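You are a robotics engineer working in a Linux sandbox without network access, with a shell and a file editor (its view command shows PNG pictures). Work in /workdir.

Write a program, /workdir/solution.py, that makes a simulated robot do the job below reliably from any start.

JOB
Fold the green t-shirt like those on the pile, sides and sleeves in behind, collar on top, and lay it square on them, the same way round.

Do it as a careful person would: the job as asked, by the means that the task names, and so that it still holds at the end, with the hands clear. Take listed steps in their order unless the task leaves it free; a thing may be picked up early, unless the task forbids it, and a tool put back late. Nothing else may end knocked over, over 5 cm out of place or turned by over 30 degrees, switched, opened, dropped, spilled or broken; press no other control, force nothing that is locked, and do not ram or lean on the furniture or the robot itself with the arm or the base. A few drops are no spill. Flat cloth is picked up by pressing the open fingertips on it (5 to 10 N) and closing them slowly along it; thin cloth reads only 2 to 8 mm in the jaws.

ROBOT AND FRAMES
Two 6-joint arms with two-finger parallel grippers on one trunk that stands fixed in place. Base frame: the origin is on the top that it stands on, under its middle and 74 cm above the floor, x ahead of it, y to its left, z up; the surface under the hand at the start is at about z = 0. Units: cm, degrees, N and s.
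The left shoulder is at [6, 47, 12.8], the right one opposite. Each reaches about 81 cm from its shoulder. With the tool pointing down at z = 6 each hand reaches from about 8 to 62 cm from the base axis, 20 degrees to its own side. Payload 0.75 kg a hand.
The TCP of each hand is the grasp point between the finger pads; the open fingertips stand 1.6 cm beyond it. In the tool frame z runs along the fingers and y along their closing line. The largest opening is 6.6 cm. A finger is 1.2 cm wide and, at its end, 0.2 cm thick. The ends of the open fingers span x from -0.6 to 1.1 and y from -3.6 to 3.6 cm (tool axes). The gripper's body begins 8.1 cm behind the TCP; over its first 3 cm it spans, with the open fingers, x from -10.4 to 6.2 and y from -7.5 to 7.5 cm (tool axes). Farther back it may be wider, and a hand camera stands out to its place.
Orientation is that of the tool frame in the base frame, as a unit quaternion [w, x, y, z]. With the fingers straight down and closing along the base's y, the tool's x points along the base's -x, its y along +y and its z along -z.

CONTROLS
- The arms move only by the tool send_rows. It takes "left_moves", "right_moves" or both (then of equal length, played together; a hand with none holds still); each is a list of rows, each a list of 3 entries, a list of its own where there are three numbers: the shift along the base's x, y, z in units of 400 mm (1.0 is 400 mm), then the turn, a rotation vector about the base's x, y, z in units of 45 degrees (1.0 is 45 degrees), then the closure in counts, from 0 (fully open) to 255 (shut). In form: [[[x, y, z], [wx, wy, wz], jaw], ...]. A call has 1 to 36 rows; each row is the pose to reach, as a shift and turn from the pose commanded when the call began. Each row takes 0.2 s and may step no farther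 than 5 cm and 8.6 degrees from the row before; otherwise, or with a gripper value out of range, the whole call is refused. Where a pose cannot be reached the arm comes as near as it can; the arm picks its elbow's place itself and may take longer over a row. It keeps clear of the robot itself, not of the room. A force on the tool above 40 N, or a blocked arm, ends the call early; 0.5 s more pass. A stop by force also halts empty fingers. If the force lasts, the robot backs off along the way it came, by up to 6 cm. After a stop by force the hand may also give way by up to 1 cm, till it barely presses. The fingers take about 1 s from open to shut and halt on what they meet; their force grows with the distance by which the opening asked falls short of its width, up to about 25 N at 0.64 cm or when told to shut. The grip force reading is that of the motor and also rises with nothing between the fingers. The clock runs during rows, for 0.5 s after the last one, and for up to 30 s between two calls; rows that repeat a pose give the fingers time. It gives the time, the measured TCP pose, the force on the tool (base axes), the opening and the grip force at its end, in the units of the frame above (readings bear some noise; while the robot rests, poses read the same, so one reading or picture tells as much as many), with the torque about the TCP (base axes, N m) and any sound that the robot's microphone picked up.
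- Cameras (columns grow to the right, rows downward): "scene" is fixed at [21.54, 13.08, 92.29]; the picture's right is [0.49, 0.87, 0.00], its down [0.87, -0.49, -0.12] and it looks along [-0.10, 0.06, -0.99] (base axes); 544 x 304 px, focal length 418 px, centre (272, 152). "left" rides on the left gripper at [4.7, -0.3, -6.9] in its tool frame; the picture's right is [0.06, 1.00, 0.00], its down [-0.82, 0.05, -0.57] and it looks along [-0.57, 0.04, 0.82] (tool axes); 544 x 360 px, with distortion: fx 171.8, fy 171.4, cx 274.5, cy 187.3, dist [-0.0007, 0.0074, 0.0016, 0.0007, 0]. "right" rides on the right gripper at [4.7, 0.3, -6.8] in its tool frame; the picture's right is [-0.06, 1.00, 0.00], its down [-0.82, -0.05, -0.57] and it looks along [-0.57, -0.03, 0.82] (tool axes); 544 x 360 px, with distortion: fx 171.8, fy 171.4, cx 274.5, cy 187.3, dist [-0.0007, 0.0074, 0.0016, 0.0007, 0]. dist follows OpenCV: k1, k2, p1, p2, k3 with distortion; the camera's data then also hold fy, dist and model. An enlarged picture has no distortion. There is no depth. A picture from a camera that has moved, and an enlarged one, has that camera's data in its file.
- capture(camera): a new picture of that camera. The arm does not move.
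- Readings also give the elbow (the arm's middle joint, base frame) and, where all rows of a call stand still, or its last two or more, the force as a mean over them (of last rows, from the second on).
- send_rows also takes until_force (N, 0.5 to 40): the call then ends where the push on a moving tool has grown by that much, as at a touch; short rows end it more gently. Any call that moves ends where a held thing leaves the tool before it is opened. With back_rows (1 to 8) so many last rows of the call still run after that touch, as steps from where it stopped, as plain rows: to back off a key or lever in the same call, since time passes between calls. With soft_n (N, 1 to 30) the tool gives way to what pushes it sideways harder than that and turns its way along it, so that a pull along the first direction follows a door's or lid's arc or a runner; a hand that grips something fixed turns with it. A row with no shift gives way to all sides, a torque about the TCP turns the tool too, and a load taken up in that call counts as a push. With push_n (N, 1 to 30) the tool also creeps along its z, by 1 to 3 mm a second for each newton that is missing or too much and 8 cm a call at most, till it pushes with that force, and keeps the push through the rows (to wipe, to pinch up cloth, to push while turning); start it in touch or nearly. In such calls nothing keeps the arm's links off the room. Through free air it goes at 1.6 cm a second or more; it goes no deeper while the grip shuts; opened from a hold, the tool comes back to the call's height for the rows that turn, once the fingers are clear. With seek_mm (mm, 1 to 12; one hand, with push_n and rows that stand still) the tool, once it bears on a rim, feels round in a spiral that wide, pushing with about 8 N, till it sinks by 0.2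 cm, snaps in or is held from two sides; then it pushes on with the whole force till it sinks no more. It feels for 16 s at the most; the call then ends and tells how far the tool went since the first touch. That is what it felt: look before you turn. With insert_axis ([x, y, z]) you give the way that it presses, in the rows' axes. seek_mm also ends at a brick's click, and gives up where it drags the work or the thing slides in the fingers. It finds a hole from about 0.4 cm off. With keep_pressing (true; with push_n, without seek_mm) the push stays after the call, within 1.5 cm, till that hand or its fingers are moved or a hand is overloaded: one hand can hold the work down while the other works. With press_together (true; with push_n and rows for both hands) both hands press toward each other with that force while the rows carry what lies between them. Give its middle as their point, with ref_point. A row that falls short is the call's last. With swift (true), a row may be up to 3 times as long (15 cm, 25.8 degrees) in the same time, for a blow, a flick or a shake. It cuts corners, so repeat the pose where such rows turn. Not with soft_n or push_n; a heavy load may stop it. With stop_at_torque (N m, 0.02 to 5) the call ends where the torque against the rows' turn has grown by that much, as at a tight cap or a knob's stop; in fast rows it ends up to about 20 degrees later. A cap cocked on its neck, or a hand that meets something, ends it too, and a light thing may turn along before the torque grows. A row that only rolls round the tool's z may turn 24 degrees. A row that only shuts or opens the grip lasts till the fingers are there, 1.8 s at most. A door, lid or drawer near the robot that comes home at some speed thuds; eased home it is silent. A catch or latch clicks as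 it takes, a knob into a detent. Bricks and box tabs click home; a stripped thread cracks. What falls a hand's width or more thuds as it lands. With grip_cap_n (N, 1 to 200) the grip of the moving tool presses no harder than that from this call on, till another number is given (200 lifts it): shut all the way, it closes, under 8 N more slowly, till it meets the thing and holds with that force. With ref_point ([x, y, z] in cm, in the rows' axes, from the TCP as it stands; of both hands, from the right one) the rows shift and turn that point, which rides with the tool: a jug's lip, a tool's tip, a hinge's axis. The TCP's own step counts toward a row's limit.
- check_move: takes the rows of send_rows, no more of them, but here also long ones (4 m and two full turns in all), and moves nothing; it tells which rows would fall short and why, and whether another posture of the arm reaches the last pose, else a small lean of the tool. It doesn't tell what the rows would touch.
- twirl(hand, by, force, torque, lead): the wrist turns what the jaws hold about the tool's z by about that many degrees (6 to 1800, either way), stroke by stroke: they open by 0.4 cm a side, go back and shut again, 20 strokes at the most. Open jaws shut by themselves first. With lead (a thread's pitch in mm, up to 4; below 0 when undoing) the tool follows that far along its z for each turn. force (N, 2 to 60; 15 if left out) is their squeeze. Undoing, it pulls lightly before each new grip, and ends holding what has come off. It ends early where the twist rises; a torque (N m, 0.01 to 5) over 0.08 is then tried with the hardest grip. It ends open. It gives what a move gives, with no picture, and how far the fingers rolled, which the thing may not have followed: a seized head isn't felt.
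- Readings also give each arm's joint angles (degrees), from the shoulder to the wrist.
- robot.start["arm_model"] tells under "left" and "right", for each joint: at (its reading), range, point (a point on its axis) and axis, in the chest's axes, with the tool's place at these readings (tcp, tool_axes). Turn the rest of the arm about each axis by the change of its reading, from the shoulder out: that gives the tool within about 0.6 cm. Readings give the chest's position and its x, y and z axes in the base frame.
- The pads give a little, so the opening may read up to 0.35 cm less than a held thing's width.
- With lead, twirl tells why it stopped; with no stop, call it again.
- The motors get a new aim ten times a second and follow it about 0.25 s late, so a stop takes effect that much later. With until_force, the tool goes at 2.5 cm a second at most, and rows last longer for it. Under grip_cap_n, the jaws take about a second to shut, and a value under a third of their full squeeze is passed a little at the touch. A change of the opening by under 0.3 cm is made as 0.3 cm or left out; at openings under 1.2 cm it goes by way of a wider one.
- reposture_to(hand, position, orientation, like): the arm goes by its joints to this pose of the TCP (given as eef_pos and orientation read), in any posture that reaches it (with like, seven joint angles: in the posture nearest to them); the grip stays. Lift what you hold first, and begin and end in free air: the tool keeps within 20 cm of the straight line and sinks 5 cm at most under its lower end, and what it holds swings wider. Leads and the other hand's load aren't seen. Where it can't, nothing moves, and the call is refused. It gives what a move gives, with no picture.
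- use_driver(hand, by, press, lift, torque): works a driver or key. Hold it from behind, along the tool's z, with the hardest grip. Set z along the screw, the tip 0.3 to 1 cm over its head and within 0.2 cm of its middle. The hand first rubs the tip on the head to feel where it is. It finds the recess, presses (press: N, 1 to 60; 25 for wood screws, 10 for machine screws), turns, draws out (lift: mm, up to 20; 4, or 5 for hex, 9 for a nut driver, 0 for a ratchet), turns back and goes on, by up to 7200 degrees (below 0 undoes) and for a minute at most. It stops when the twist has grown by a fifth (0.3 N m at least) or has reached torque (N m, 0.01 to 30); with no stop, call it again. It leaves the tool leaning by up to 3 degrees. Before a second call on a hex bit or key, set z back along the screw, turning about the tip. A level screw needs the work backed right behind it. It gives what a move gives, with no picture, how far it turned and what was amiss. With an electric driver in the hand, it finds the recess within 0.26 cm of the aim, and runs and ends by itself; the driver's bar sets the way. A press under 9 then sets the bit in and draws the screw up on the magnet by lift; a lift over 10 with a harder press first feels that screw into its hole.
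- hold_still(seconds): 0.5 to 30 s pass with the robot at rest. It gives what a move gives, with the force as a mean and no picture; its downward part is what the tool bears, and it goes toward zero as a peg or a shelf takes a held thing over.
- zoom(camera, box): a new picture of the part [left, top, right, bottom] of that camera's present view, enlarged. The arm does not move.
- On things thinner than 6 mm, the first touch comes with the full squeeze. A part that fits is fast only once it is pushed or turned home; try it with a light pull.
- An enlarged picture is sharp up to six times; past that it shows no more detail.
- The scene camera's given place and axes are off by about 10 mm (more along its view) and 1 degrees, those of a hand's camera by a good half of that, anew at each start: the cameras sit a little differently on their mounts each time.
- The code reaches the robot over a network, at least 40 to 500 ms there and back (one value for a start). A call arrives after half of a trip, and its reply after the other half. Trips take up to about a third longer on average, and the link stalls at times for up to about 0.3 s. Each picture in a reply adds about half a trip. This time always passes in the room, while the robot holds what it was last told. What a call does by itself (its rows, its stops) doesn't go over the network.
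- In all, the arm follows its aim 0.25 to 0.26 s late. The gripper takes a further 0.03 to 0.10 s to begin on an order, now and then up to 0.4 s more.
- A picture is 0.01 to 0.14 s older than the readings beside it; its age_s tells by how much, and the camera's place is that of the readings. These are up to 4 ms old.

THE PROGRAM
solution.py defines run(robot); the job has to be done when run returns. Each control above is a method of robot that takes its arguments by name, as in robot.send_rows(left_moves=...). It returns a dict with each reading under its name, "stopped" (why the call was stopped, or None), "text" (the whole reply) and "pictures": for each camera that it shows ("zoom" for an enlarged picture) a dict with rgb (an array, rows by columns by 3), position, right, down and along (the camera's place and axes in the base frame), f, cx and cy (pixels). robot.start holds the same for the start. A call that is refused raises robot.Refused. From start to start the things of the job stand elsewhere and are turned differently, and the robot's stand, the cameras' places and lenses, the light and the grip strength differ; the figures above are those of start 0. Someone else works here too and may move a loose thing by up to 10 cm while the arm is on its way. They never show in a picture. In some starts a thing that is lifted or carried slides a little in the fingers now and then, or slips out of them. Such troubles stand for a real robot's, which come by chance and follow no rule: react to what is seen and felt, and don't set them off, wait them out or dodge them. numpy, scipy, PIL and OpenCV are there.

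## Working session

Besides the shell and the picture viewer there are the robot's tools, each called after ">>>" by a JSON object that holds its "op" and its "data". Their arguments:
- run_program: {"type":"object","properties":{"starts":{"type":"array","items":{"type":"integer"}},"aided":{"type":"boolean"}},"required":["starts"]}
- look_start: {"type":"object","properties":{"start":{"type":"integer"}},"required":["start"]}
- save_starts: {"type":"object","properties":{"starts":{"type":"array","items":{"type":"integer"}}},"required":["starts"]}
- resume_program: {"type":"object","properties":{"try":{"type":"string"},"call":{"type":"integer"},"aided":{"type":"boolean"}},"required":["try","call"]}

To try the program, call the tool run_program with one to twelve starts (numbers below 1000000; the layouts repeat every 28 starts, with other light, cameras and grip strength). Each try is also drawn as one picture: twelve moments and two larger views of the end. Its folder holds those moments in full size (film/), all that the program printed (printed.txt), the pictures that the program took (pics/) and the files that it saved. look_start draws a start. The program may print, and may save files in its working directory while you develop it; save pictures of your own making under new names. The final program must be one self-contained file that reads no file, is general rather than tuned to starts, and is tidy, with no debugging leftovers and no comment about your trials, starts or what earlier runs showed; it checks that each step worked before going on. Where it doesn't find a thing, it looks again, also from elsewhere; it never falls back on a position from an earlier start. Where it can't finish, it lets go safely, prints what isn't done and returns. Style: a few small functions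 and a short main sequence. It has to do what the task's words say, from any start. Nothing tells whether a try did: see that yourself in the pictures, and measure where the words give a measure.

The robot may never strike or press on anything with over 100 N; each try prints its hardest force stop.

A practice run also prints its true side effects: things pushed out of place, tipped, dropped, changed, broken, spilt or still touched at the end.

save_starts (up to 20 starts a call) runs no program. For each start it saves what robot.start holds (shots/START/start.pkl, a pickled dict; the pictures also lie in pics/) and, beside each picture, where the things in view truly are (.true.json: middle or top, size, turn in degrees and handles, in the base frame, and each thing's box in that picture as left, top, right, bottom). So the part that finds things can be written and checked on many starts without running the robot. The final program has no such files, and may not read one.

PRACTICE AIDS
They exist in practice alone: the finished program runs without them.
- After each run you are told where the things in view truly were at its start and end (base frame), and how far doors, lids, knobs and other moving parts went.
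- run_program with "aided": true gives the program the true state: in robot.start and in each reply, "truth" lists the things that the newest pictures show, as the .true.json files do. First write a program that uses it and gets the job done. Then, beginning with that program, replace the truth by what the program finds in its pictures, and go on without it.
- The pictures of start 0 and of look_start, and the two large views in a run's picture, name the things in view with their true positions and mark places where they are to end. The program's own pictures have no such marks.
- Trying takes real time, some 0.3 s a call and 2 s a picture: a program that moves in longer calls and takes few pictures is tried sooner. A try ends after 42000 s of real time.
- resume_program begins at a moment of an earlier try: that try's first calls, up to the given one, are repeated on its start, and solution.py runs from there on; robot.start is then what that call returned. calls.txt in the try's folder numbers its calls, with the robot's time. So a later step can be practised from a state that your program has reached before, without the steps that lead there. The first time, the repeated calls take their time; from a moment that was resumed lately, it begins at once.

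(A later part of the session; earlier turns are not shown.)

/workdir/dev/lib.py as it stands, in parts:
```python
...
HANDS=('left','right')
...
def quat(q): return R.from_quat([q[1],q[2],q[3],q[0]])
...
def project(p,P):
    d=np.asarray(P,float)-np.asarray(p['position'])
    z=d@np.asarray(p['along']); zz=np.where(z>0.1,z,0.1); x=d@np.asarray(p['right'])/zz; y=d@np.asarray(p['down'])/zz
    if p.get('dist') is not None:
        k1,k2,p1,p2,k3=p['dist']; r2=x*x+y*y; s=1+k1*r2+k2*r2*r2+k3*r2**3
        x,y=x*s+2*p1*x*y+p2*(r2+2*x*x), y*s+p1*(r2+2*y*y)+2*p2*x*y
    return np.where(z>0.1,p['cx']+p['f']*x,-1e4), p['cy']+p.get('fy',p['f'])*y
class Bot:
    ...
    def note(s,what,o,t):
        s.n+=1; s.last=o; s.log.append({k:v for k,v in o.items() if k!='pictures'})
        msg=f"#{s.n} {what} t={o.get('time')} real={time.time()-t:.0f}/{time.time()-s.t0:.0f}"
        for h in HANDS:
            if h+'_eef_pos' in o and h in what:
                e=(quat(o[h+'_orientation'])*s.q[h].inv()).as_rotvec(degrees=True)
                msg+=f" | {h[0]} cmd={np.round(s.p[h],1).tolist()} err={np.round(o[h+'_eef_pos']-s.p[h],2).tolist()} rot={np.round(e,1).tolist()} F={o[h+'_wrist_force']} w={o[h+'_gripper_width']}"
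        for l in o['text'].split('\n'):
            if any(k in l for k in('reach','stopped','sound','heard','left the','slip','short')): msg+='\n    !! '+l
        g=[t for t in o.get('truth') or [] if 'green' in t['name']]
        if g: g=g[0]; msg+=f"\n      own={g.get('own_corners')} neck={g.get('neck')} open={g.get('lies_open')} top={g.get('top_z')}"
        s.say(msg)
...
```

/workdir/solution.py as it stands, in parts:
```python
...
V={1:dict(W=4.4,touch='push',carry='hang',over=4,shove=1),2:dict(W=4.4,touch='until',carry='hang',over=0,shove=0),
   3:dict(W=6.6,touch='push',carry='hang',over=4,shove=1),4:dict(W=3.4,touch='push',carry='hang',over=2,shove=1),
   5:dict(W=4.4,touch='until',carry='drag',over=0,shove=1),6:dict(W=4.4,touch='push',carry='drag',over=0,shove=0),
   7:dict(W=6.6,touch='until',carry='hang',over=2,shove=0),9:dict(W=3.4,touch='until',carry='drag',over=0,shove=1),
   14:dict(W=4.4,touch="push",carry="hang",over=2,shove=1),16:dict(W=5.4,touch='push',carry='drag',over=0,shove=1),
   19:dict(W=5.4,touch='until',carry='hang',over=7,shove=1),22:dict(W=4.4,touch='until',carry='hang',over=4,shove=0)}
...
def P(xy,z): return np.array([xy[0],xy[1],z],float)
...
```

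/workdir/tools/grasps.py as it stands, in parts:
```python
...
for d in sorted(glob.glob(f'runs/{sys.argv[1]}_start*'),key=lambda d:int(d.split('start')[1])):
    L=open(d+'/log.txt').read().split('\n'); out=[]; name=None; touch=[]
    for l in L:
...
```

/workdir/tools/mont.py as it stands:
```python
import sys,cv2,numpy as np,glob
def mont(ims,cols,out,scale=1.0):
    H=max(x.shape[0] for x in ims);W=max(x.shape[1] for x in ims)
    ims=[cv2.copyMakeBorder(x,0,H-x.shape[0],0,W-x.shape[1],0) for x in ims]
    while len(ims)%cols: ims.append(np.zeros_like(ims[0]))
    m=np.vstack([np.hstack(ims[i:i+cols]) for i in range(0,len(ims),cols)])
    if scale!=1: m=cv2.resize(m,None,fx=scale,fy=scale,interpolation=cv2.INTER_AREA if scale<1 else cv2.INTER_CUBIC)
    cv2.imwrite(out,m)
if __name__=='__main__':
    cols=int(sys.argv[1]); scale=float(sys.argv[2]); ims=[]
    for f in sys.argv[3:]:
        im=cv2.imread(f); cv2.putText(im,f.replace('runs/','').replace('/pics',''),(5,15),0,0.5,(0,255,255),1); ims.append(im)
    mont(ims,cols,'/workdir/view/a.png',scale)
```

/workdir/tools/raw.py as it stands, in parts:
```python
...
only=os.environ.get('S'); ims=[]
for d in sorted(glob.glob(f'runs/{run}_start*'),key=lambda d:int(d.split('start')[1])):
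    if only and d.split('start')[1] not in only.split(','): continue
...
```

View /workdir/view/a.png

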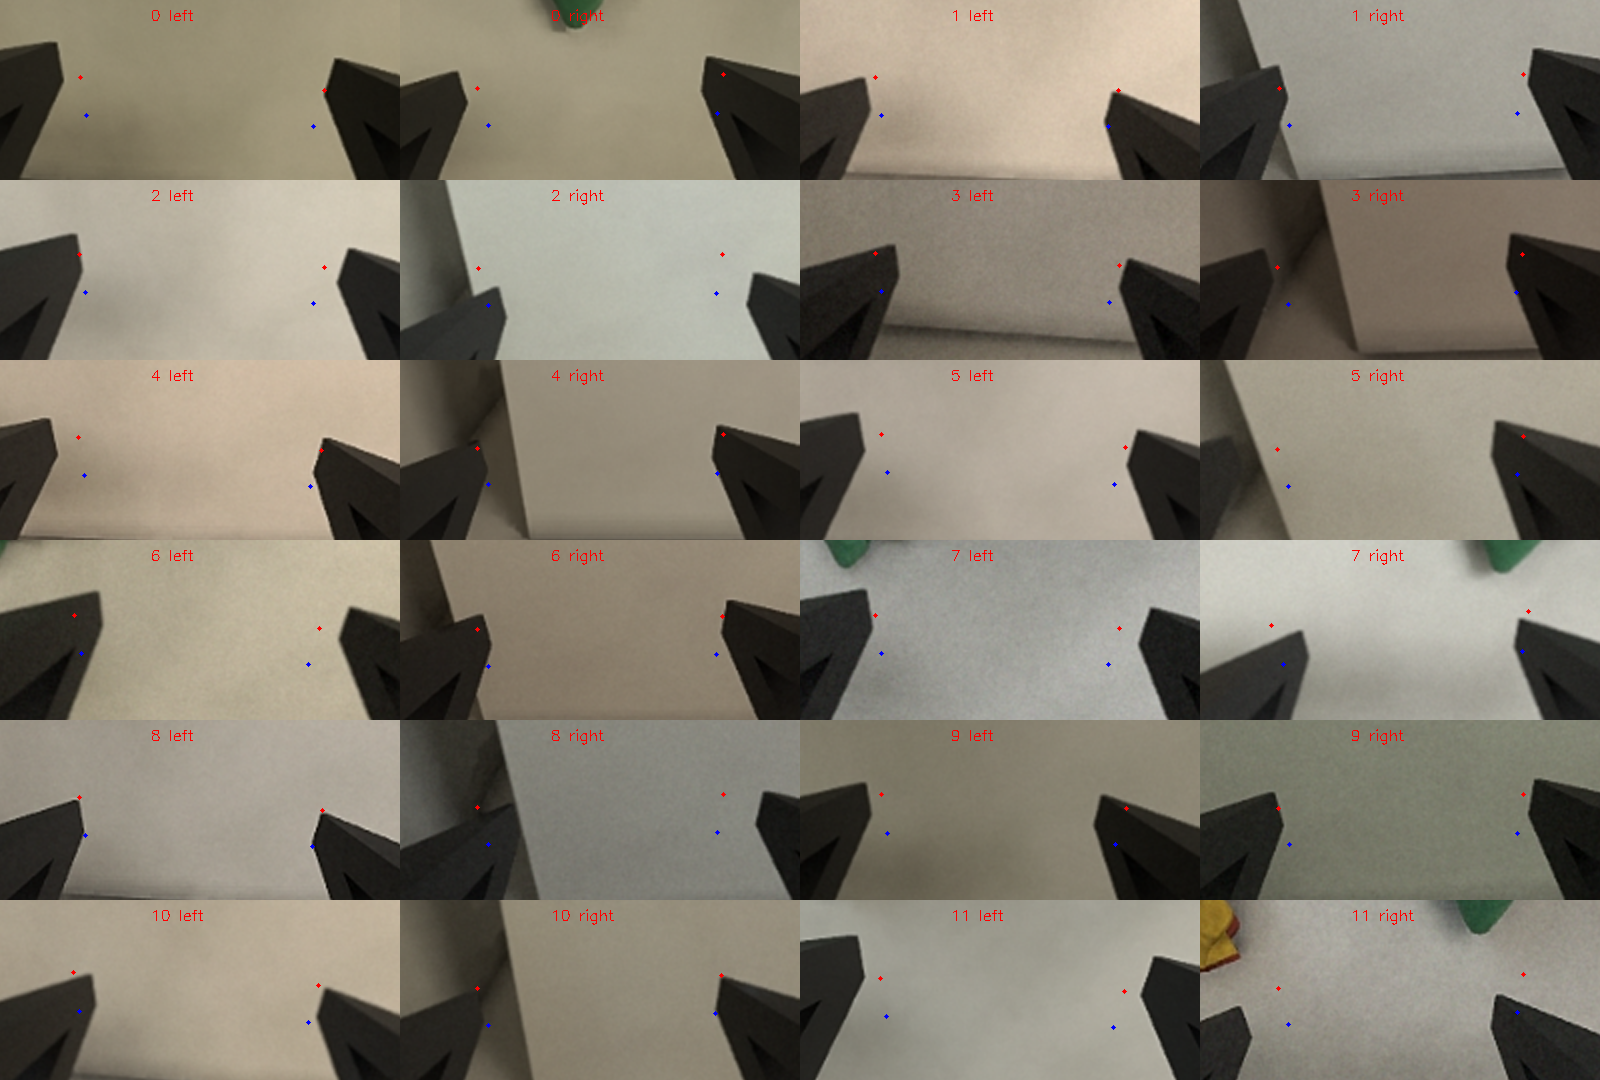

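```bash
cd /workdir; cat > dev/vis.py <<'E'
import numpy as np, cv2
from lib import *
RES=0.2
def ray(p,uv):
    x=(np.asarray(uv,float)-[p['cx'],p['cy']])/[p['f'],p.get('fy',p['f'])]
    return x[...,:1]*p['right']+x[...,1:]*p['down']+p['along']
def fingertips(pic):
    """pixels of the two fingertips' upper corners"""
    grey=cv2.GaussianBlur(pic['rgb'].max(2),(3,3),0)[120:215,170:380]
    out=[]
    for side,win in((1,grey[:,:105]),(-1,grey[:,105:])):
        lo,hi=np.percentile(win,[8,75])
        n,lab=cv2.connectedComponents((win<(lo+hi)/2).astype(np.uint8))
        k=np.bincount(lab[-12:].ravel(),minlength=n)[1:].argmax()+1
        v,u=np.nonzero(lab==k); s=side*u-1.2*v; m=s>s.max()-1
        out.append([u[m].mean()+170+105*(side<0),v[m].mean()+120])
    return np.array(out)
def mount_error(pic,tcp,q,width,tip=(0.72,0.12,1.6)):
    """shift of the hand camera in the tool frame"""
    r=q.inv().apply(ray(pic,fingertips(pic)))
    T=np.array([[tip[0],s*(width/2+tip[1]),tip[2]] for s in(-1,1)])
    A=np.eye(3)-np.einsum('ni,nj->nij',r,r)/(r*r).sum(1)[:,None,None]
    c=np.linalg.solve(A.sum(0),np.einsum('nij,nj->i',A,T))
    return c-q.inv().apply(np.asarray(pic['position'])-tcp)
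E
cat > tools/tips2.py <<'E'
import sys,pickle,numpy as np,cv2
sys.path.insert(0,'/workdir/dev'); sys.path.insert(0,'/workdir/tools')
from vis import *
for h in HANDS:
    E=[]
    for i in range(0,30):
        s=pickle.load(open(f'shots/{i}/start.pkl','rb'))
        p=s['pictures'][h]; q=quat(s[h+'_orientation']); t=np.array(s[h+'_eef_pos']); w=s[h+'_gripper_width']
        e=mount_error(p,t,q,w); E.append(e); print(i,h,e.round(2),fingertips(p).round(1).tolist(),round(p['f']),w)
    E=np.array(E); print(np.median(E,0),E.std(0))
E
python tools/tips2.py
```

```text
0 left [-0.91  0.21  0.38] [[202.5, 141.5], [342.5, 149.5]] 172 6.6
1 left [ 0.25  0.2  -0.04] [[206.5, 159.5], [331.5, 166.5]] 172 6.6
2 left [-0.53 -0.23  0.35] [[212.5, 147.5], [349.0, 155.0]] 172 6.6
3 left [ 1.93 -1.47 -2.52] [[247.2, 175.0], [338.5, 160.5]] 172 6.6
4 left [-0.49  0.36  0.51] [[199.0, 150.0], [336.5, 159.5]] 172 6.6
5 left [-0.63  0.19  0.6 ] [[203.0, 147.0], [343.5, 155.5]] 172 6.6
6 left [-0.35 -0.71 -0.31] [[223.5, 146.5], [349.5, 154.5]] 172 6.6
7 left [-0.79 -0.23  0.67] [[207.5, 145.5], [350.0, 154.0]] 172 6.59
8 left [ 0.4   0.02 -0.26] [[213.5, 160.5], [335.0, 167.0]] 172 6.61
9 left [ 0.23  0.58 -0.78] [[207.0, 152.0], [325.5, 158.5]] 172 6.6
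10 left [ 0.5  -0.36 -0.58] [[219.5, 157.5], [337.5, 164.5]] 172 6.59
11 left [-1.21 -0.01  0.81] [[203.0, 138.0], [352.0, 149.0]] 172 6.6
12 left [ 0.5  -0.47 -0.04] [[220.5, 160.5], [344.5, 168.5]] 172 6.6
13 left [ 4.73 -3.09 -5.58] [[274.0, 192.0], [331.5, 166.5]] 172 6.6
14 left [ 0.45  0.61 -0.49] [[202.5, 157.5], [322.0, 164.0]] 172 6.6
15 left [ 0.65  0.02 -0.57] [[214.5, 162.5], [331.0, 168.0]] 172 6.6
16 left [ 0.61 -0.06 -0.52] [[214.5, 161.5], [332.0, 167.0]] 172 6.59
17 left [ 1.47 -0.14 -1.75] [[223.0, 162.0], [331.0, 169.0]] 172 6.6
18 left [ 0.81 -0.34 -0.23] [[221.5, 165.5], [340.5, 172.5]] 172 6.6
19 left [-0.87  0.62 -0.45] [[200.5, 138.5], [331.0, 145.0]] 172 6.61
20 left [0.4  0.41 0.2 ] [[202.5, 159.5], [330.5, 168.5]] 172 6.6
21 left [ 0.68  0.13 -0.61] [[212.5, 160.5], [328.5, 168.5]] 172 6.6
22 left [-0.31  0.57 -0.62] [[203.5, 145.5], [326.0, 153.0]] 172 6.59
23 left [ 0.14 -0.65 -0.71] [[224.5, 152.5], [343.0, 159.0]] 172 6.59
24 left [-0.13  0.53  0.02] [[200.5, 149.5], [330.5, 157.5]] 172 6.59
25 left [-0.37 -0.72  0.56] [[222.0, 151.0], [359.0, 161.0]] 172 6.6
26 left [0.24 0.33 0.26] [[203.0, 158.0], [332.5, 166.5]] 172 6.59
27 left [-0.36  0.47  0.24] [[201.0, 149.0], [335.0, 156.0]] 172 6.6
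28 left [-0.48  0.31 -0.17] [[203.0, 145.0], [332.5, 151.5]] 172 6.6
29 left [-0.41 -0.5  -0.62] [[222.5, 144.5], [345.0, 152.0]] 172 6.6
[ 0.18074321  0.02029895 -0.24613574] [1.09047586 0.73404902 1.18132247]
0 right [-0.15  0.48 -0.43] [[203.5, 156.5], [328.0, 149.0]] 172 6.6
1 right [-1.63  0.16  0.76] [[193.0, 120.0], [342.0, 144.5]] 172 6.6
2 right [-1.47 -0.19  1.81] [[197.0, 120.0], [351.5, 167.5]] 172 6.6
3 right [-0.42 -0.61 -2.57] [[233.0, 120.0], [330.5, 147.5]] 172 6.6
4 right [-0.71 -0.39 -1.2 ] [[224.0, 120.0], [333.5, 153.5]] 172 6.6
5 right [-1.38  0.78  0.3 ] [[186.0, 120.0], [322.5, 151.5]] 172 6.6
6 right [-1.59  0.28  0.95] [[189.0, 120.0], [338.5, 150.5]] 172 6.6
7 right [ 1.22 -0.25 -1.67] [[225.0, 165.5], [334.0, 160.0]] 172 6.59
8 right [-1.18 -0.87  0.53] [[222.0, 120.0], [356.5, 156.5]] 172 6.61
9 right [-0.28 -0.11  0.02] [[211.5, 156.5], [342.0, 150.0]] 172 6.6
10 right [-0.75 -0.44 -0.67] [[224.0, 120.0], [335.0, 159.0]] 172 6.59
11 right [0.45 0.86 0.46] [[194.5, 173.5], [323.5, 167.5]] 172 6.6
12 right [-1.3   0.44  0.41] [[193.0, 120.0], [329.5, 153.5]] 172 6.6
13 right [-0.55  0.39  0.18] [[215.0, 120.0], [312.0, 178.5]] 172 6.6
14 right [-1.73  0.56  0.75] [[182.0, 120.0], [332.5, 142.5]] 172 6.6
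15 right [-1.72  0.38  1.52] [[179.5, 120.5], [340.5, 152.5]] 172 6.6
16 right [-1.21  0.1   0.93] [[201.0, 120.0], [335.5, 166.5]] 172 6.59
17 right [-0.58 -0.88 -2.13] [[235.0, 120.0], [338.0, 147.0]] 172 6.6
18 right [-0.09 -0.26  0.21] [[213.5, 162.5], [345.0, 153.5]] 172 6.6
19 right [-1.41  0.29  1.15] [[190.0, 120.0], [336.0, 160.0]] 172 6.61
20 right [ 0.31 -0.1  -1.19] [[219.0, 157.0], [333.0, 152.0]] 172 6.6
21 right [-1.52  0.18  1.08] [[192.0, 120.0], [340.5, 155.5]] 172 6.6
22 right [-1.37 -0.48  0.28] [[213.0, 120.0], [349.5, 148.5]] 172 6.59
23 right [-1.23  0.4   0.21] [[193.0, 120.0], [330.5, 151.5]] 172 6.59
24 right [-1.56  0.75  1.04] [[176.0, 120.0], [328.0, 150.0]] 172 6.59
25 right [-0.55 -0.07 -2.13] [[223.0, 120.0], [325.0, 149.0]] 172 6.6
26 right [-1.66  0.54  1.88] [[172.5, 120.5], [338.5, 159.5]] 172 6.59
27 right [-1.57  0.47  0.81] [[185.0, 120.0], [334.0, 147.0]] 172 6.6
28 right [ 0.43 -0.06 -0.92] [[218.5, 162.5], [333.5, 153.5]] 172 6.6
29 right [-1.36  1.35  2.99] [[194.5, 120.5], [275.0, 209.0]] 172 6.6
[-1.22026437  0.16817303  0.35022439] [0.7685052  0.51274565 1.26434157]
```

```bash
cd /workdir; cat > dev/vis.py <<'E'
import numpy as np, cv2
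from lib import *
RES=0.2; TIP=np.array([.72,.12,1.6])
def ray(p,uv):
    x=(np.asarray(uv,float)-[p['cx'],p['cy']])/[p['f'],p.get('fy',p['f'])]
    return x[...,:1]*p['right']+x[...,1:]*p['down']+p['along']
def green(rgb):
    r,g,b=np.moveaxis(cv2.GaussianBlur(rgb,(3,3),0).astype(np.float32)+4,2,0)
    return (g>1.28*r)&(g>1.12*b)
def mount_error(pic,tcp,q,width):
    """shift of the hand camera in the tool frame, from where the two fingertips show"""
    T=np.array([TIP*[1,s,1]+[0,s*width/2,0] for s in(-1,1)]); U,V=project(pic,tcp+q.apply(T)); mid=int(U.mean()); v0=int(V.mean())-30
    grey=cv2.GaussianBlur(pic['rgb'].max(2),(3,3),0); g=green(pic['rgb']); uv=[]
    for side,u0 in((1,mid-110),(-1,mid+5)):
        win=grey[v0:v0+85,u0:u0+105]; lo,hi=np.percentile(win,[5,85])
        m=cv2.morphologyEx(((win<lo+.4*(hi-lo))&~g[v0:v0+85,u0:u0+105]).astype(np.uint8),cv2.MORPH_OPEN,np.ones((3,3)))
        n,lab=cv2.connectedComponents(m)
        k=np.bincount(lab[-12:].ravel(),minlength=n)[1:].argmax()+1
        v,u=np.nonzero(lab==k); s=side*u-1.2*v; m=s>s.max()-1
        uv.append([u[m].mean()+u0,v[m].mean()+v0])
    r=q.inv().apply(ray(pic,uv))
    A=np.eye(3)-np.einsum('ni,nj->nij',r,r)/(r*r).sum(1)[:,None,None]
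    c=np.linalg.solve(A.sum(0),np.einsum('nij,nj->i',A,T))
    return c-q.inv().apply(np.asarray(pic['position'])-tcp)
def top(pic,xs,ys,z=0.4):
    X,Y=np.meshgrid(xs,ys,indexing='ij'); u,v=project(pic,np.dstack([X,Y,0*X+z]))
    H,W=pic['rgb'].shape[:2]
    return cv2.remap(pic['rgb'],u.astype(np.float32),v.astype(np.float32),cv2.INTER_LINEAR),(u>1)&(u<W-2)&(v>1)&(v<H-2)
E
cat > tools/hov.py <<'E'
import sys,pickle,numpy as np,cv2,glob,re
sys.path.insert(0,'/workdir/dev'); sys.path.insert(0,'/workdir/tools')
from vis import *
from mont import mont
run,name,h=sys.argv[1:4]; ims=[]
for d in sorted(glob.glob(f'runs/{run}_start*'),key=lambda d:int(d.split('start')[1])):
    for f in sorted(glob.glob(f'{d}/*_{name}_hover_{h}.pkl')):
        D=pickle.load(open(f,'rb')); p=dict(D['pic']); r=D['reading']; t=np.array(r[h+'_eef_pos']); q=quat(r[h+'_orientation']); w=r[h+'_gripper_width']
        e=mount_error(p,t,q,w); 
        if np.linalg.norm(e)<2.2: p['position']=p['position']+q.apply(e)
        S=20; xs=t[0]+10-np.arange(400)/S; ys=t[1]+10-np.arange(400)/S
        im,ok=top(p,xs,ys); im=cv2.convertScaleAbs(np.ascontiguousarray(im[...,::-1]),alpha=1.2)
        px=lambda P:(int((t[1]+10-P[1])*S),int((t[0]+10-P[0])*S))
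        for s in(-1,1): cv2.line(im,px(t+q.apply([-.5,s*w/2,1.6])),px(t+q.apply([.7,s*w/2,1.6])),(0,0,255),2)
        g=[x for x in D['truth'] or [] if 'green' in x['name']]
        if g:
            for k,c in enumerate(g[0]['own_corners']+[g[0]['neck']]): cv2.circle(im,px(c),3,[(0,0,255),(0,128,255),(255,0,0),(255,0,255),(255,255,255)][k],-1)
        m=re.findall(rf"GRASP {name} .*?'{h}': \(([\d.]+), np.float64\((.*?)\)",open(d+'/log.txt').read())
        cv2.putText(im,d.split('start')[1]+' '+str(m),(5,20),0,.5,(0,0,255),2); cv2.putText(im,str(e.round(1)),(5,40),0,.5,(0,0,255),1); ims.append(im)
mont(ims,4,'view/a.png')
E
python tools/hov.py 009 hem right
```

```text
(no output)
```

View /workdir/view/a.png

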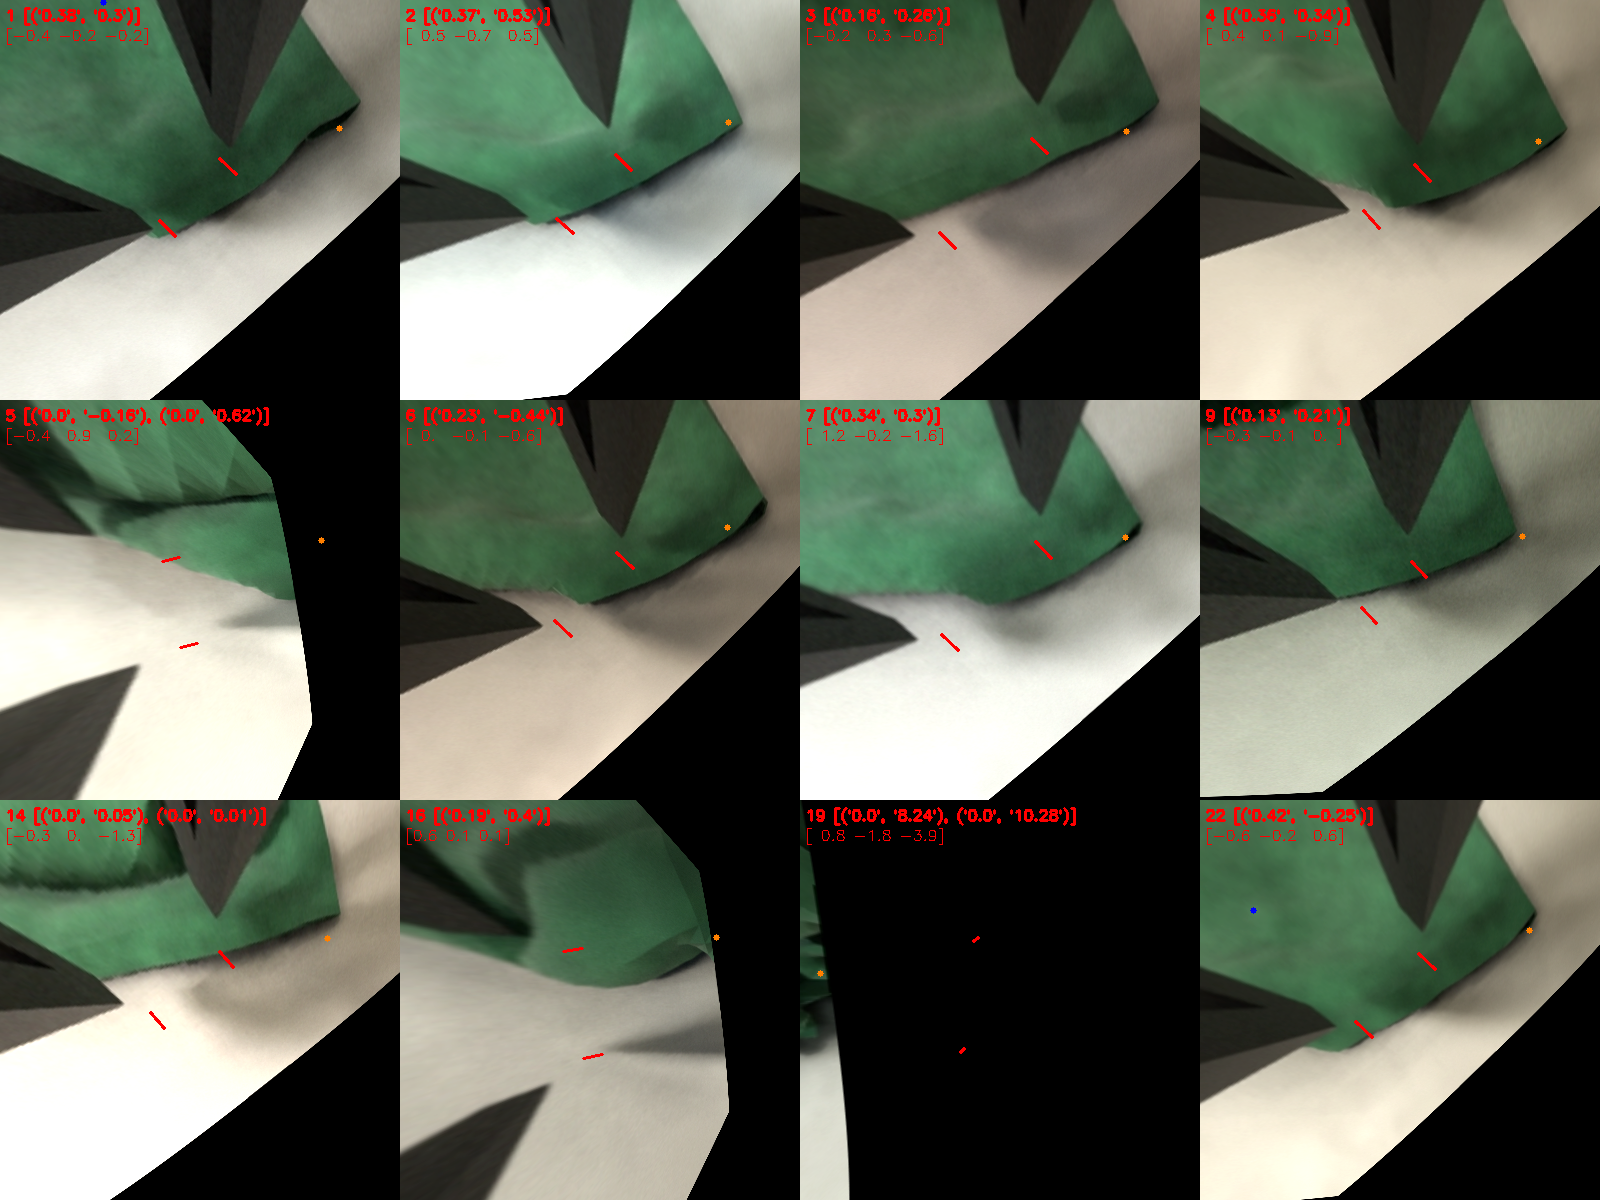

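```bash
cd /workdir; python tools/hov.py 009 cross left; cp view/a.png view/b.png; python tools/hov.py 009 shoulder left
```

```text
(no output)
```

View /workdir/view/a.png

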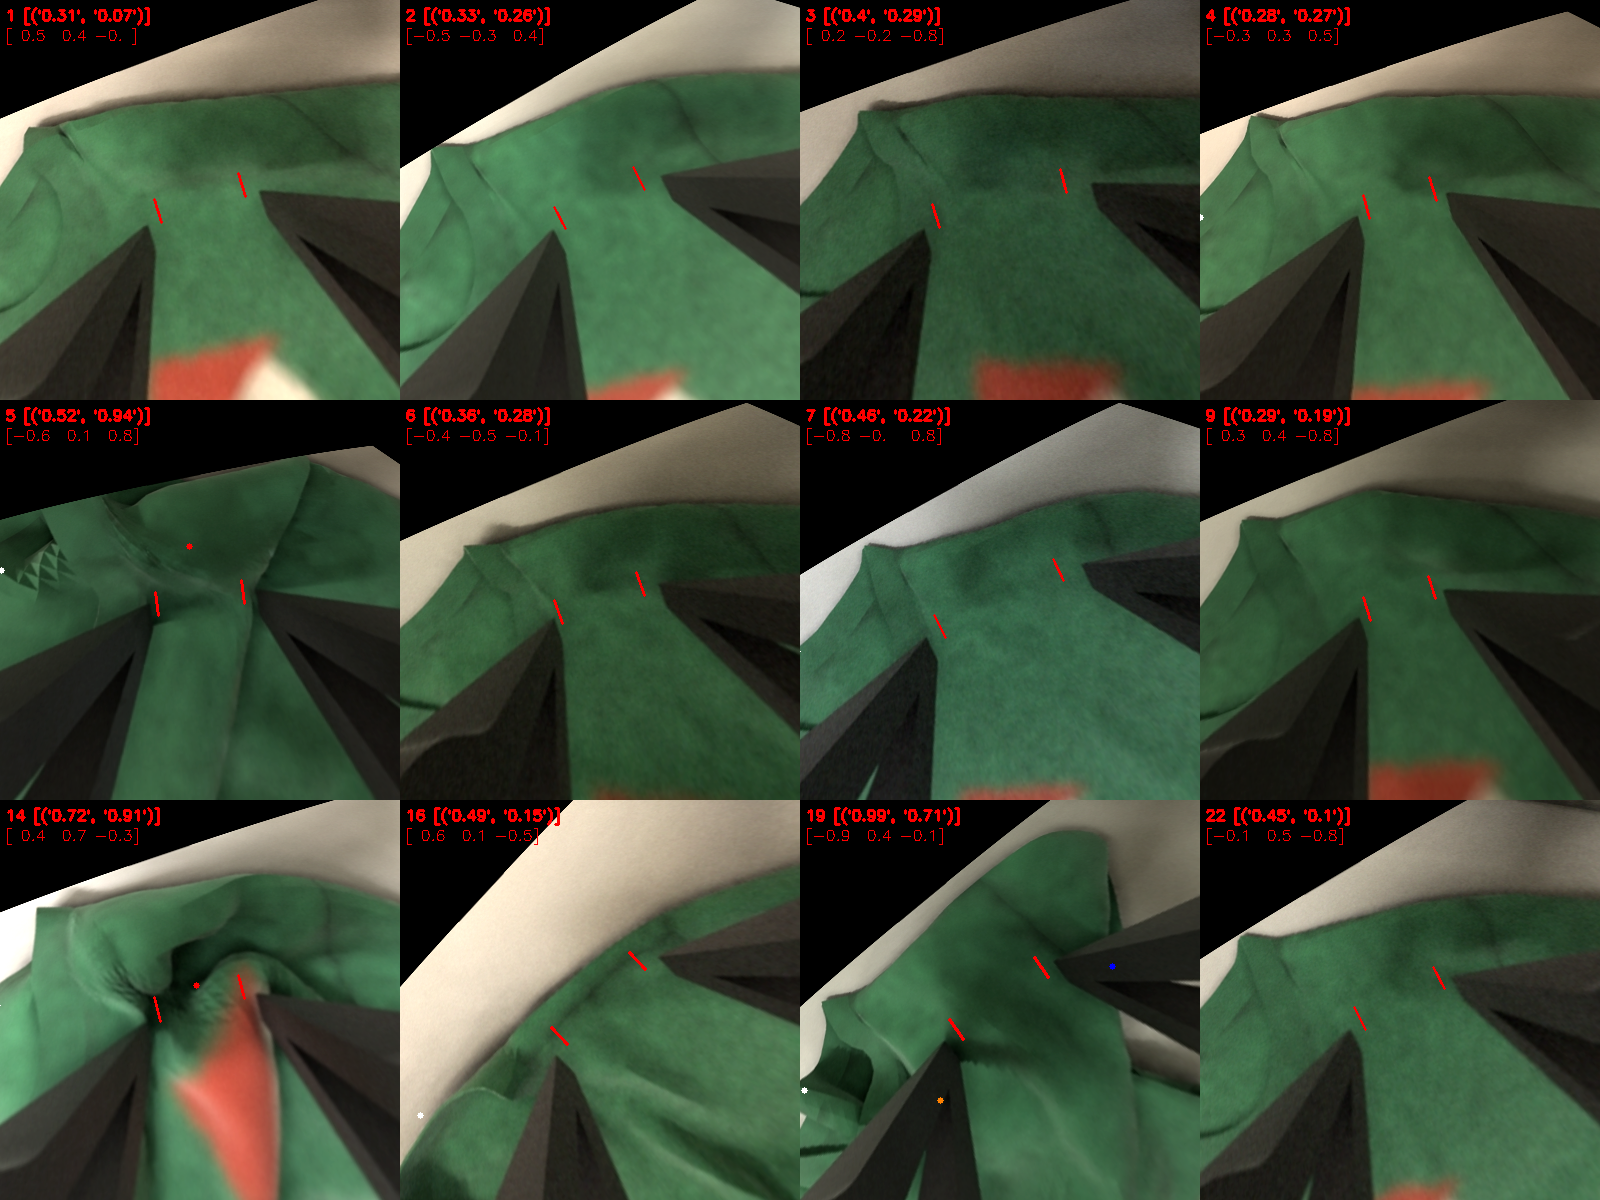

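View /workdir/view/b.png

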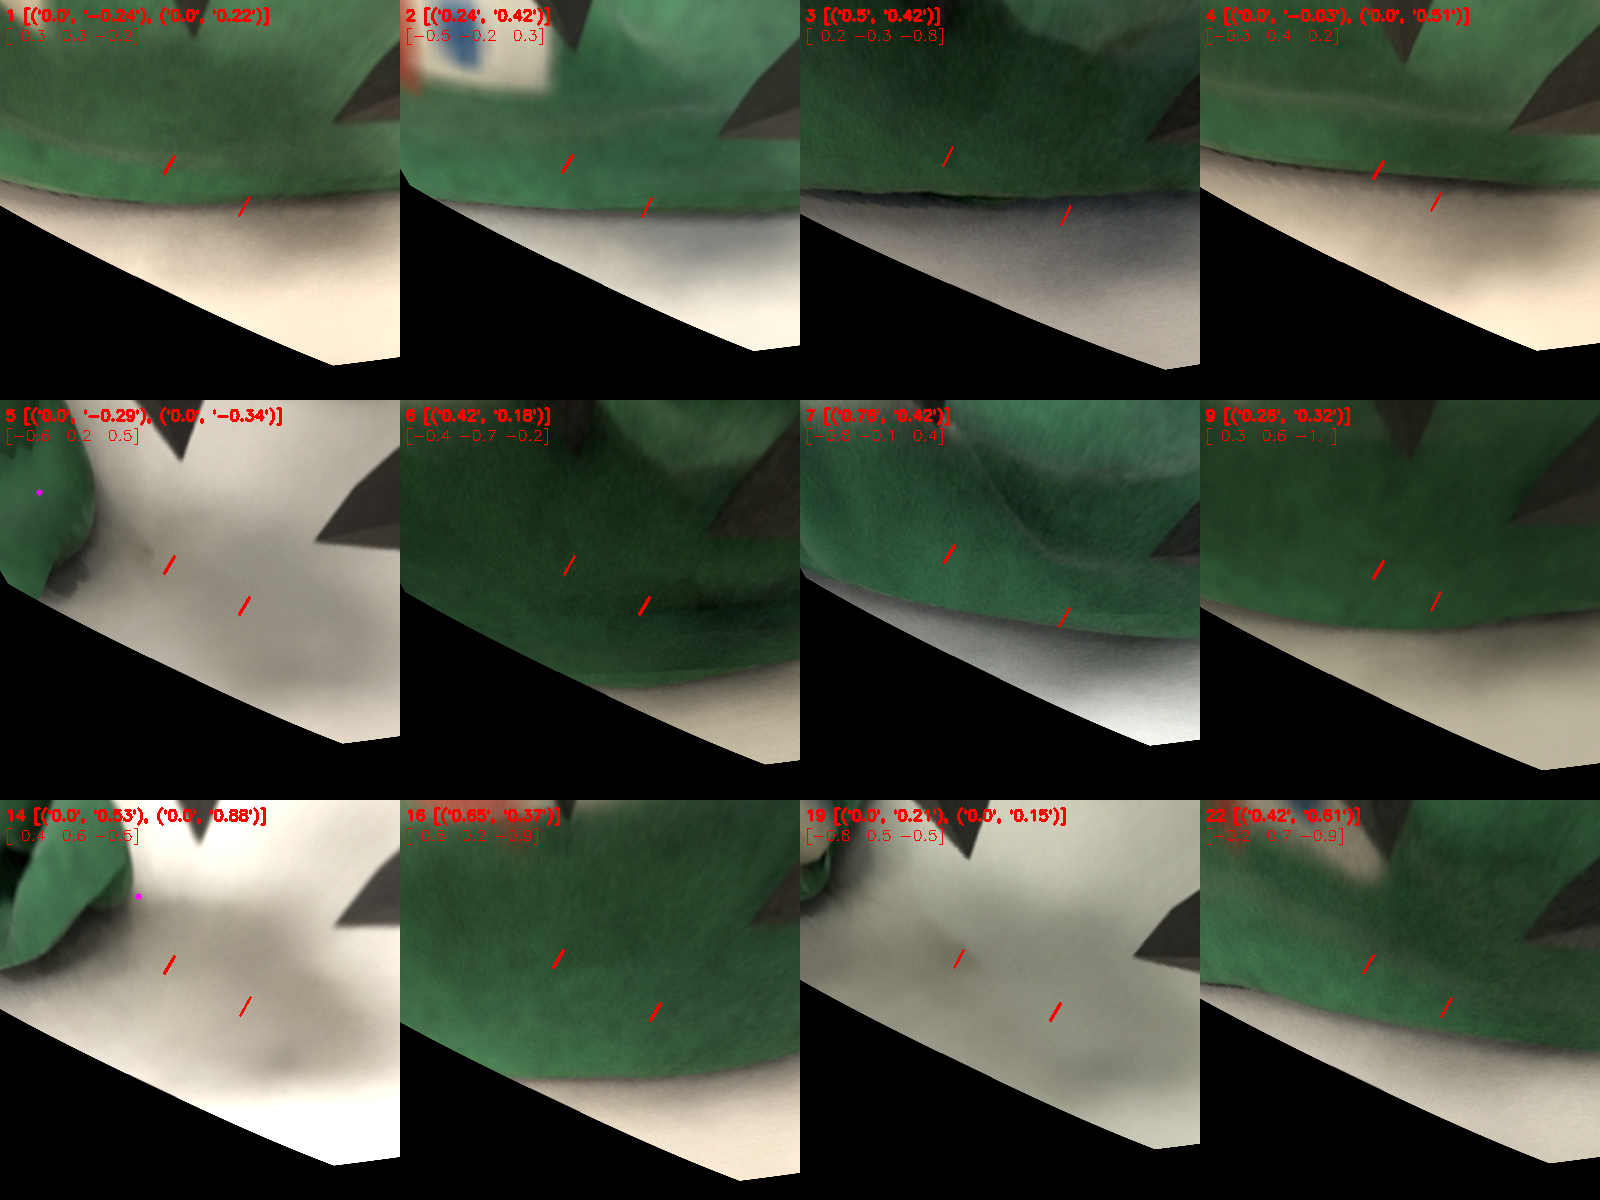

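```bash
cd /workdir; ls runs | sed 's/_start.*//' | uniq -c; grep -l check_move runs/*/solution.py | head; sed -n 1,14p runs/009_start1/log.txt | cut -c1-260; grep -h TEXT runs/009_start1/log.txt | head -3 | cut -c1-600; f=$(grep -l check_move runs/*/solution.py | head -1); d=$(dirname $f); grep -n -B3 -A8 check_move $f | head -50; head -c 1500 $d/printed.txt; head -c 1500 $d/log.txt
```

```text
      1 002
      1 004
      6 005
     12 006
      3 007
     12 008
     12 009
runs/007_start0/solution.py
runs/007_start14/solution.py
runs/007_start3/solution.py
start 1 {'W': 4.4, 'touch': 'push', 'carry': 'hang', 'over': 4, 'shove': 1}
edge heap left [ 0.6 16.5  0. ] yaw 13 lean 0
#1 left rows=10  t=2.6 real=7/7 | l cmd=[0.9, 16.5, 4.0] err=[0.12, 0.27, 0.3] rot=[0.1, -0.6, -0.1] F=[0.8, -1.2, 1.5] w=6.6
      own=[[15.8, 14.4, 0.6], [10.7, 15.9, 0.2], [15.4, 20.9, 0.1], [-1.8, 15.9, 0.7]] neck=[7.7, 22.3, 0.2] open=0.2 top=8.0
#2 cap l t=None real=2/8
      own=[[15.8, 14.4, 0.6], [10.7, 15.9, 0.2], [15.4, 20.9, 0.1], [-1.8, 15.9, 0.7]] neck=[7.7, 22.3, 0.2] open=0.2 top=8.0
#3 left rows=1  t=4.0 real=3/11 | l cmd=[0.9, 16.5, 2.5] err=[-0.07, -0.12, -0.11] rot=[-0.1, -0.5, -0.1] F=[-0.1, -0.2, 1.2] w=6.6
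      own=[[15.8, 14.4, 0.6], [10.7, 15.9, 0.2], [15.4, 20.9, 0.1], [-1.8, 15.9, 0.7]] neck=[7.7, 22.3, 0.2] open=0.2 top=8.0
#4 left rows=8 {'push_n': 5} t=6.7 real=29/40 | l cmd=[0.8, 16.4, 2.4] err=[-0.36, 0.86, -1.15] rot=[1.5, 0.4, -0.6] F=[-0.6, -2.4, 0.1] w=3.67
    !! stopped in row 8 (left hand): the force on the tool passed its limit at 45 N (the readings are from after the stop); the commanded pose is now the measured one
      own=[[15.8, 14.4, 0.6], [10.7, 15.9, 0.2], [15.4, 20.9, 0.1], [-1.8, 16.1, 0.7]] neck=[7.7, 22.3, 0.2] open=0.2 top=8.0
      TEXT ["left joints allow a turn about the tool's z of: [280.0, -60.0]", 'stops so far: 1, the hardest at 45 N', 'stopped in row 8 (left hand): the force on the tool passed its limit at 45 N (the readings are from after the stop); the commanded pose is no
GRASP heap {'left': (3.67, np.float64(-0.36))}
#5 left+right rows=36  t=14.7 real=324/364 | l cmd=[36.0, 12.0, 46.0] err=[0.54, -0.79, -1.08] rot=[1.2, 1.4, 0.1] F=[2.3, -2.6, 2.3] w=0.19 | r cmd=[36.0, -34.0, 22.0] err=[0.02, -0.3, -0.06] rot=[0.2, 0.4, -0.2] F=[-0.9, 0.3, -0.5] w=6.6
      TEXT ["left joints allow a turn about the tool's z of: [280.0, -60.0]", 'stops so far: 1, the hardest at 45 N', 'stopped in row 8 (left hand): the force on the tool passed its limit at 45 N (the readings are from after the stop); the commanded pose is now the measured one']
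      TEXT ["right joints allow a turn about the tool's z of: [150.0, -200.0]", 'stops so far: 1, the hardest at 45 N']
      TEXT ["left joints allow a turn about the tool's z of: [40.0, -300.0]", 'stops so far: 1, the hardest at 45 N']
2-from lib import *
3-def check(b,h,name,*poses):
4-    rows=[[((np.array(p)-b.p[h])/40).tolist(),((q*b.q[h].inv()).as_rotvec(degrees=True)/45).tolist(),0] for p,q in poses]
5:    try: t=b.r.check_move(**{h+'_moves':rows})['text']
6-    except Exception as e: t='EXC '+str(e)
7-    b.say('CHECK',name,h,'::',t.replace('\n',' / ')[:700])
8-def line(p0,p1,q,n): return [(np.array(p0)+(np.array(p1)-np.array(p0))*k/n,q) for k in range(n+1)]
9-def run(robot):
10-    b=Bot(robot); sid=start_id(robot)
11-    if sid==3:
12-        check(b,'right','post yaw90 x=20..0 y=0 z=3',*line([20,0,3],[0,0,3],ori(90),20))
13-        check(b,'right','post yaw0 x=20..0 y=0 z=3',*line([20,0,3],[0,0,3],ori(0),20))
#1 left+right rows=6 t=2.0 real=6/6 | l cmd=[18.0, 20.0, 36.0] err=[-0.04, 0.0, -0.01] rot=[0.3, -0.3, -0.3] F=[0.0, 3.6, -3.0] w=6.6 | r cmd=[18.0, -22.0, 36.0] err=[0.26, 0.41, 0.51] rot=[0.6, -0.2, -0.1] F=[0.8, 2.9, 2.3] w=6.6
      own=[[20.4, -5.9, 0.6], [16.9, -1.8, 0.2], [23.6, -0.1, 0.1], [6.3, 4.9, 0.7]] neck=[17.9, 5.2, 0.2] open=0.2 top=8.0
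#2 cap l t=None real=3/9
      own=[[20.4, -5.9, 0.6], [16.9, -1.8, 0.2], [23.6, -0.1, 0.1], [6.3, 4.9, 0.7]] neck=[17.9, 5.2, 0.2] open=0.2 top=8.0
#3 cap r t=None real=3/11
      own=[[20.4, -5.9, 0.6], [16.9, -1.8, 0.2], [23.6, -0.1, 0.1], [6.3, 4.9, 0.7]] neck=[17.9, 5.2, 0.2] open=0.2 top=8.0
#4 cap s t=None real=2/14
      own=[[20.4, -5.9, 0.6], [16.9, -1.8, 0.2], [23.6, -0.1, 0.1], [6.3, 4.9, 0.7]] neck=[17.9, 5.2, 0.2] open=0.2 top=8.0
#5 left+right rows=3 t=6.0 real=6/20 | l cmd=[30.0, 20.0, 34.0] err=[-0.1, 0.06, -0.09] rot=[0.8, -0.2, 0.2] F=[-2.3, 2.6, -4.0] w=6.6 | r cmd=[28.0, -20.0, 34.0] err=[-0.22, -0.25, 0.44] rot=[-0.0, 0.2, -0.3] F=[-3.3, -2.7, -3.6] w=6.6
      own=[[20.4, -5.9, 0.6], [16.9, -1.8, 0.2], [23.6, -0.1, 0.1], [6.3, 4.9, 0.7]] neck=[17.9, 5.2, 0.2] open=0.2 top=8.0
#6 cap l t=None real=2/22
      own=[[20.4, -5.9, 0.6], [16.9, -1.8, 0.2], [23.6, -0.1, 0.1], [6.3, 4.9, 0.7]] neck=[17.9, 5.2, 0.2] open=0.2 top=8.0
#7 cap r t=None real=3/25
      own=[[20.4, -5.9, 0.6], [16.9, -1.8, 0.2], [23.6, -0.1, 0.1], [6.3, 4.9, 0.7]] neck=[17.9, 5.2, 0.2] open=0.2 top=8.0
#8 left+right rows=13 t=10.9 real=1
```

```bash
cd /workdir; python - <<'E'
import pickle,glob
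D=pickle.load(open(sorted(glob.glob('runs/009_start2/*cross_hover_left.pkl'))[0],'rb')); r=D['reading']
print(r['text']); print([k for k in r])
import numpy as np
for i in range(30):
    s=pickle.load(open(f'shots/{i}/start.pkl','rb')); p=s['pictures']['scene']
    c=np.array(p['position']); a=np.array(p['along']); print(i,c.round(),(c-a*c[2]/a[2]).round()[:2],round(np.degrees(np.arctan2(p['right'][1],p['right'][0]))),p['f'],np.round(s['left_eef_pos']),np.round(s['right_eef_pos']))
E
```

```text
time: 70.1
left_eef_pos: [18.85, 12.45, 5.86]
left_orientation: [0.283, 0.242, 0.926, -0.064]
left_wrist_force: [-0.2, -0.4, 1.7]
left_torque: [0.08, -0.01, 0.06]
left_gripper_width: 4.53
left_grip_force: 0.1
left_joint angles: [84.2, 2.6, 0.0, 129.3, -48.1, 38.6, 91.0]
left_elbow: [6.69, 39.7, 42.5]
right_eef_pos: [34.81, 12.12, 5.11]
right_orientation: [0.285, -0.248, 0.924, 0.064]
right_wrist_force: [0.0, 0.2, 1.7]
right_torque: [-0.1, 0.05, -0.03]
right_gripper_width: 4.36
right_grip_force: 0.0
right_joint angles: [70.6, 52.8, 0.0, 45.8, -26.6, 58.1, 50.0]
right_elbow: [15.09, -21.11, 26.21]
left joints allow a turn about the tool's z of: [260.0, -80.0]
right joints allow a turn about the tool's z of: [120.0, -220.0]
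chest position: [0.01, 0.02, 12.79]
chest axes: [[1.0, 0.0, 0.0], [0.0, 1.0, 0.0], [0.0, 0.0, 1.0]]
['stopped', 'text', 'time', 'left_eef_pos', 'left_orientation', 'left_wrist_force', 'left_torque', 'left_gripper_width', 'left_grip_force', 'left_joint angles', 'left_elbow', 'right_eef_pos', 'right_orientation', 'right_wrist_force', 'right_torque', 'right_gripper_width', 'right_grip_force', 'right_joint angles', 'right_elbow', "left joints allow a turn about the tool's z of", "right joints allow a turn about the tool's z of", 'chest position', 'chest axes', 'truth']
0 [22. 13. 92.] [12. 18.] 61 417.6 [37. 34. 28.] [29. -2. 23.]
1 [  1.   8. 105.] [32. -2.] -108 417.6 [26. 33. 34.] [ 40. -47.  20.]
2 [ -1.   9. 107.] [31.  1.] -104 417.6 [26. 38. 32.] [ 40. -47.  20.]
3 [ -5.   2. 112.] [25.  3.] -87 417.6 [38. 47. 27.] [ 40. -47.  20.]
4 [-11.   9. 109.] [30.  4.] -97 417.6 [30. 46. 25.] [ 40. -47.  20.]
5 [  3.  -6. 108.] [22. -2.] -78 417.6 [33. 35. 31.] [ 40. -47.  20.]
6 [  5.  -4. 108.] [24.  2.] -73 390.0 [23. 35. 36.] [ 40. -47.  20.]
7 [-5. -6. 84.] [23.  8.] -64 358.9 [27. 23. 32.] [29. -1. 23.]
8 [ -2. -27. 107.] [45. -0.] -60 417.6 [37. 43. 31.] [ 40. -47.  20.]
9 [ -8.  14. 108.] [31.  2.] -106 417.6 [32. 41. 26.] [ 40. -47.  20.]
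10 [  4. -12. 110.] [33. -5.] -77 417.6 [38. 41. 28.] [ 40. -47.  20.]
11 [ 7.  3. 87.] [18.  3.] -94 353.2 [28. 22. 31.] [29. -3. 23.]
12 [  3.  11. 109.] [31.  2.] -106 417.6 [34. 39. 32.] [ 40. -47.  20.]
13 [  1. -18. 111.] [ 23. -12.] -73 417.6 [33. 46. 35.] [ 39. -47.  20.]
14 [  0.  26. 106.] [ 24. -23.] -154 402.9 [27. 42. 36.] [ 40. -47.  20.]
15 [ -3. -14. 107.] [32. -6.] -78 417.6 [34. 37. 27.] [ 40. -47.  20.]
16 [  3.   1. 107.] [29. -0.] -93 417.6 [26. 33. 35.] [ 40. -47.  20.]
17 [  8.  -1. 108.] [35.  1.] -86 313.7 [27. 32. 35.] [ 40. -47.  20.]
18 [-12.   4. 104.] [29. -0.] -96 417.6 [28. 34. 32.] [ 40. -47.  20.]
19 [  7.  -3. 114.] [31. -3.] -89 401.1 [32. 48. 25.] [ 40. -47.  20.]
20 [ 13.   3. 112.] [17. -2.] -148 229.0 [30. 40. 30.] [ 40. -47.  20.]
21 [  3. -13. 106.] [27. -8.] -77 417.6 [28. 31. 34.] [ 40. -47.  20.]
22 [  9.  -8. 111.] [20. -9.] -95 417.6 [32. 40. 29.] [ 40. -47.  20.]
23 [ 13.  -5. 112.] [39. -3.] -84 287.8 [29. 40. 28.] [ 40. -47.  20.]
24 [ -4.  -6. 107.] [23. -3.] -83 417.6 [29. 35. 30.] [ 40. -47.  20.]
25 [ -5.   6. 107.] [30.  1.] -97 417.6 [32. 37. 29.] [ 40. -47.  20.]
26 [  7.   1. 115.] [35.  5.] -81 285.9 [31. 45. 26.] [ 40. -47.  20.]
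27 [ 10.   4. 110.] [29.  1.] -100 417.6 [33. 39. 28.] [ 40. -47.  20.]
28 [10. 15. 90.] [23. -0.] -141 417.6 [33. 26. 26.] [35. -4. 23.]
29 [  6.   1. 111.] [32.  6.] -80 347.6 [32. 41. 34.] [ 40. -47.  20.]
```

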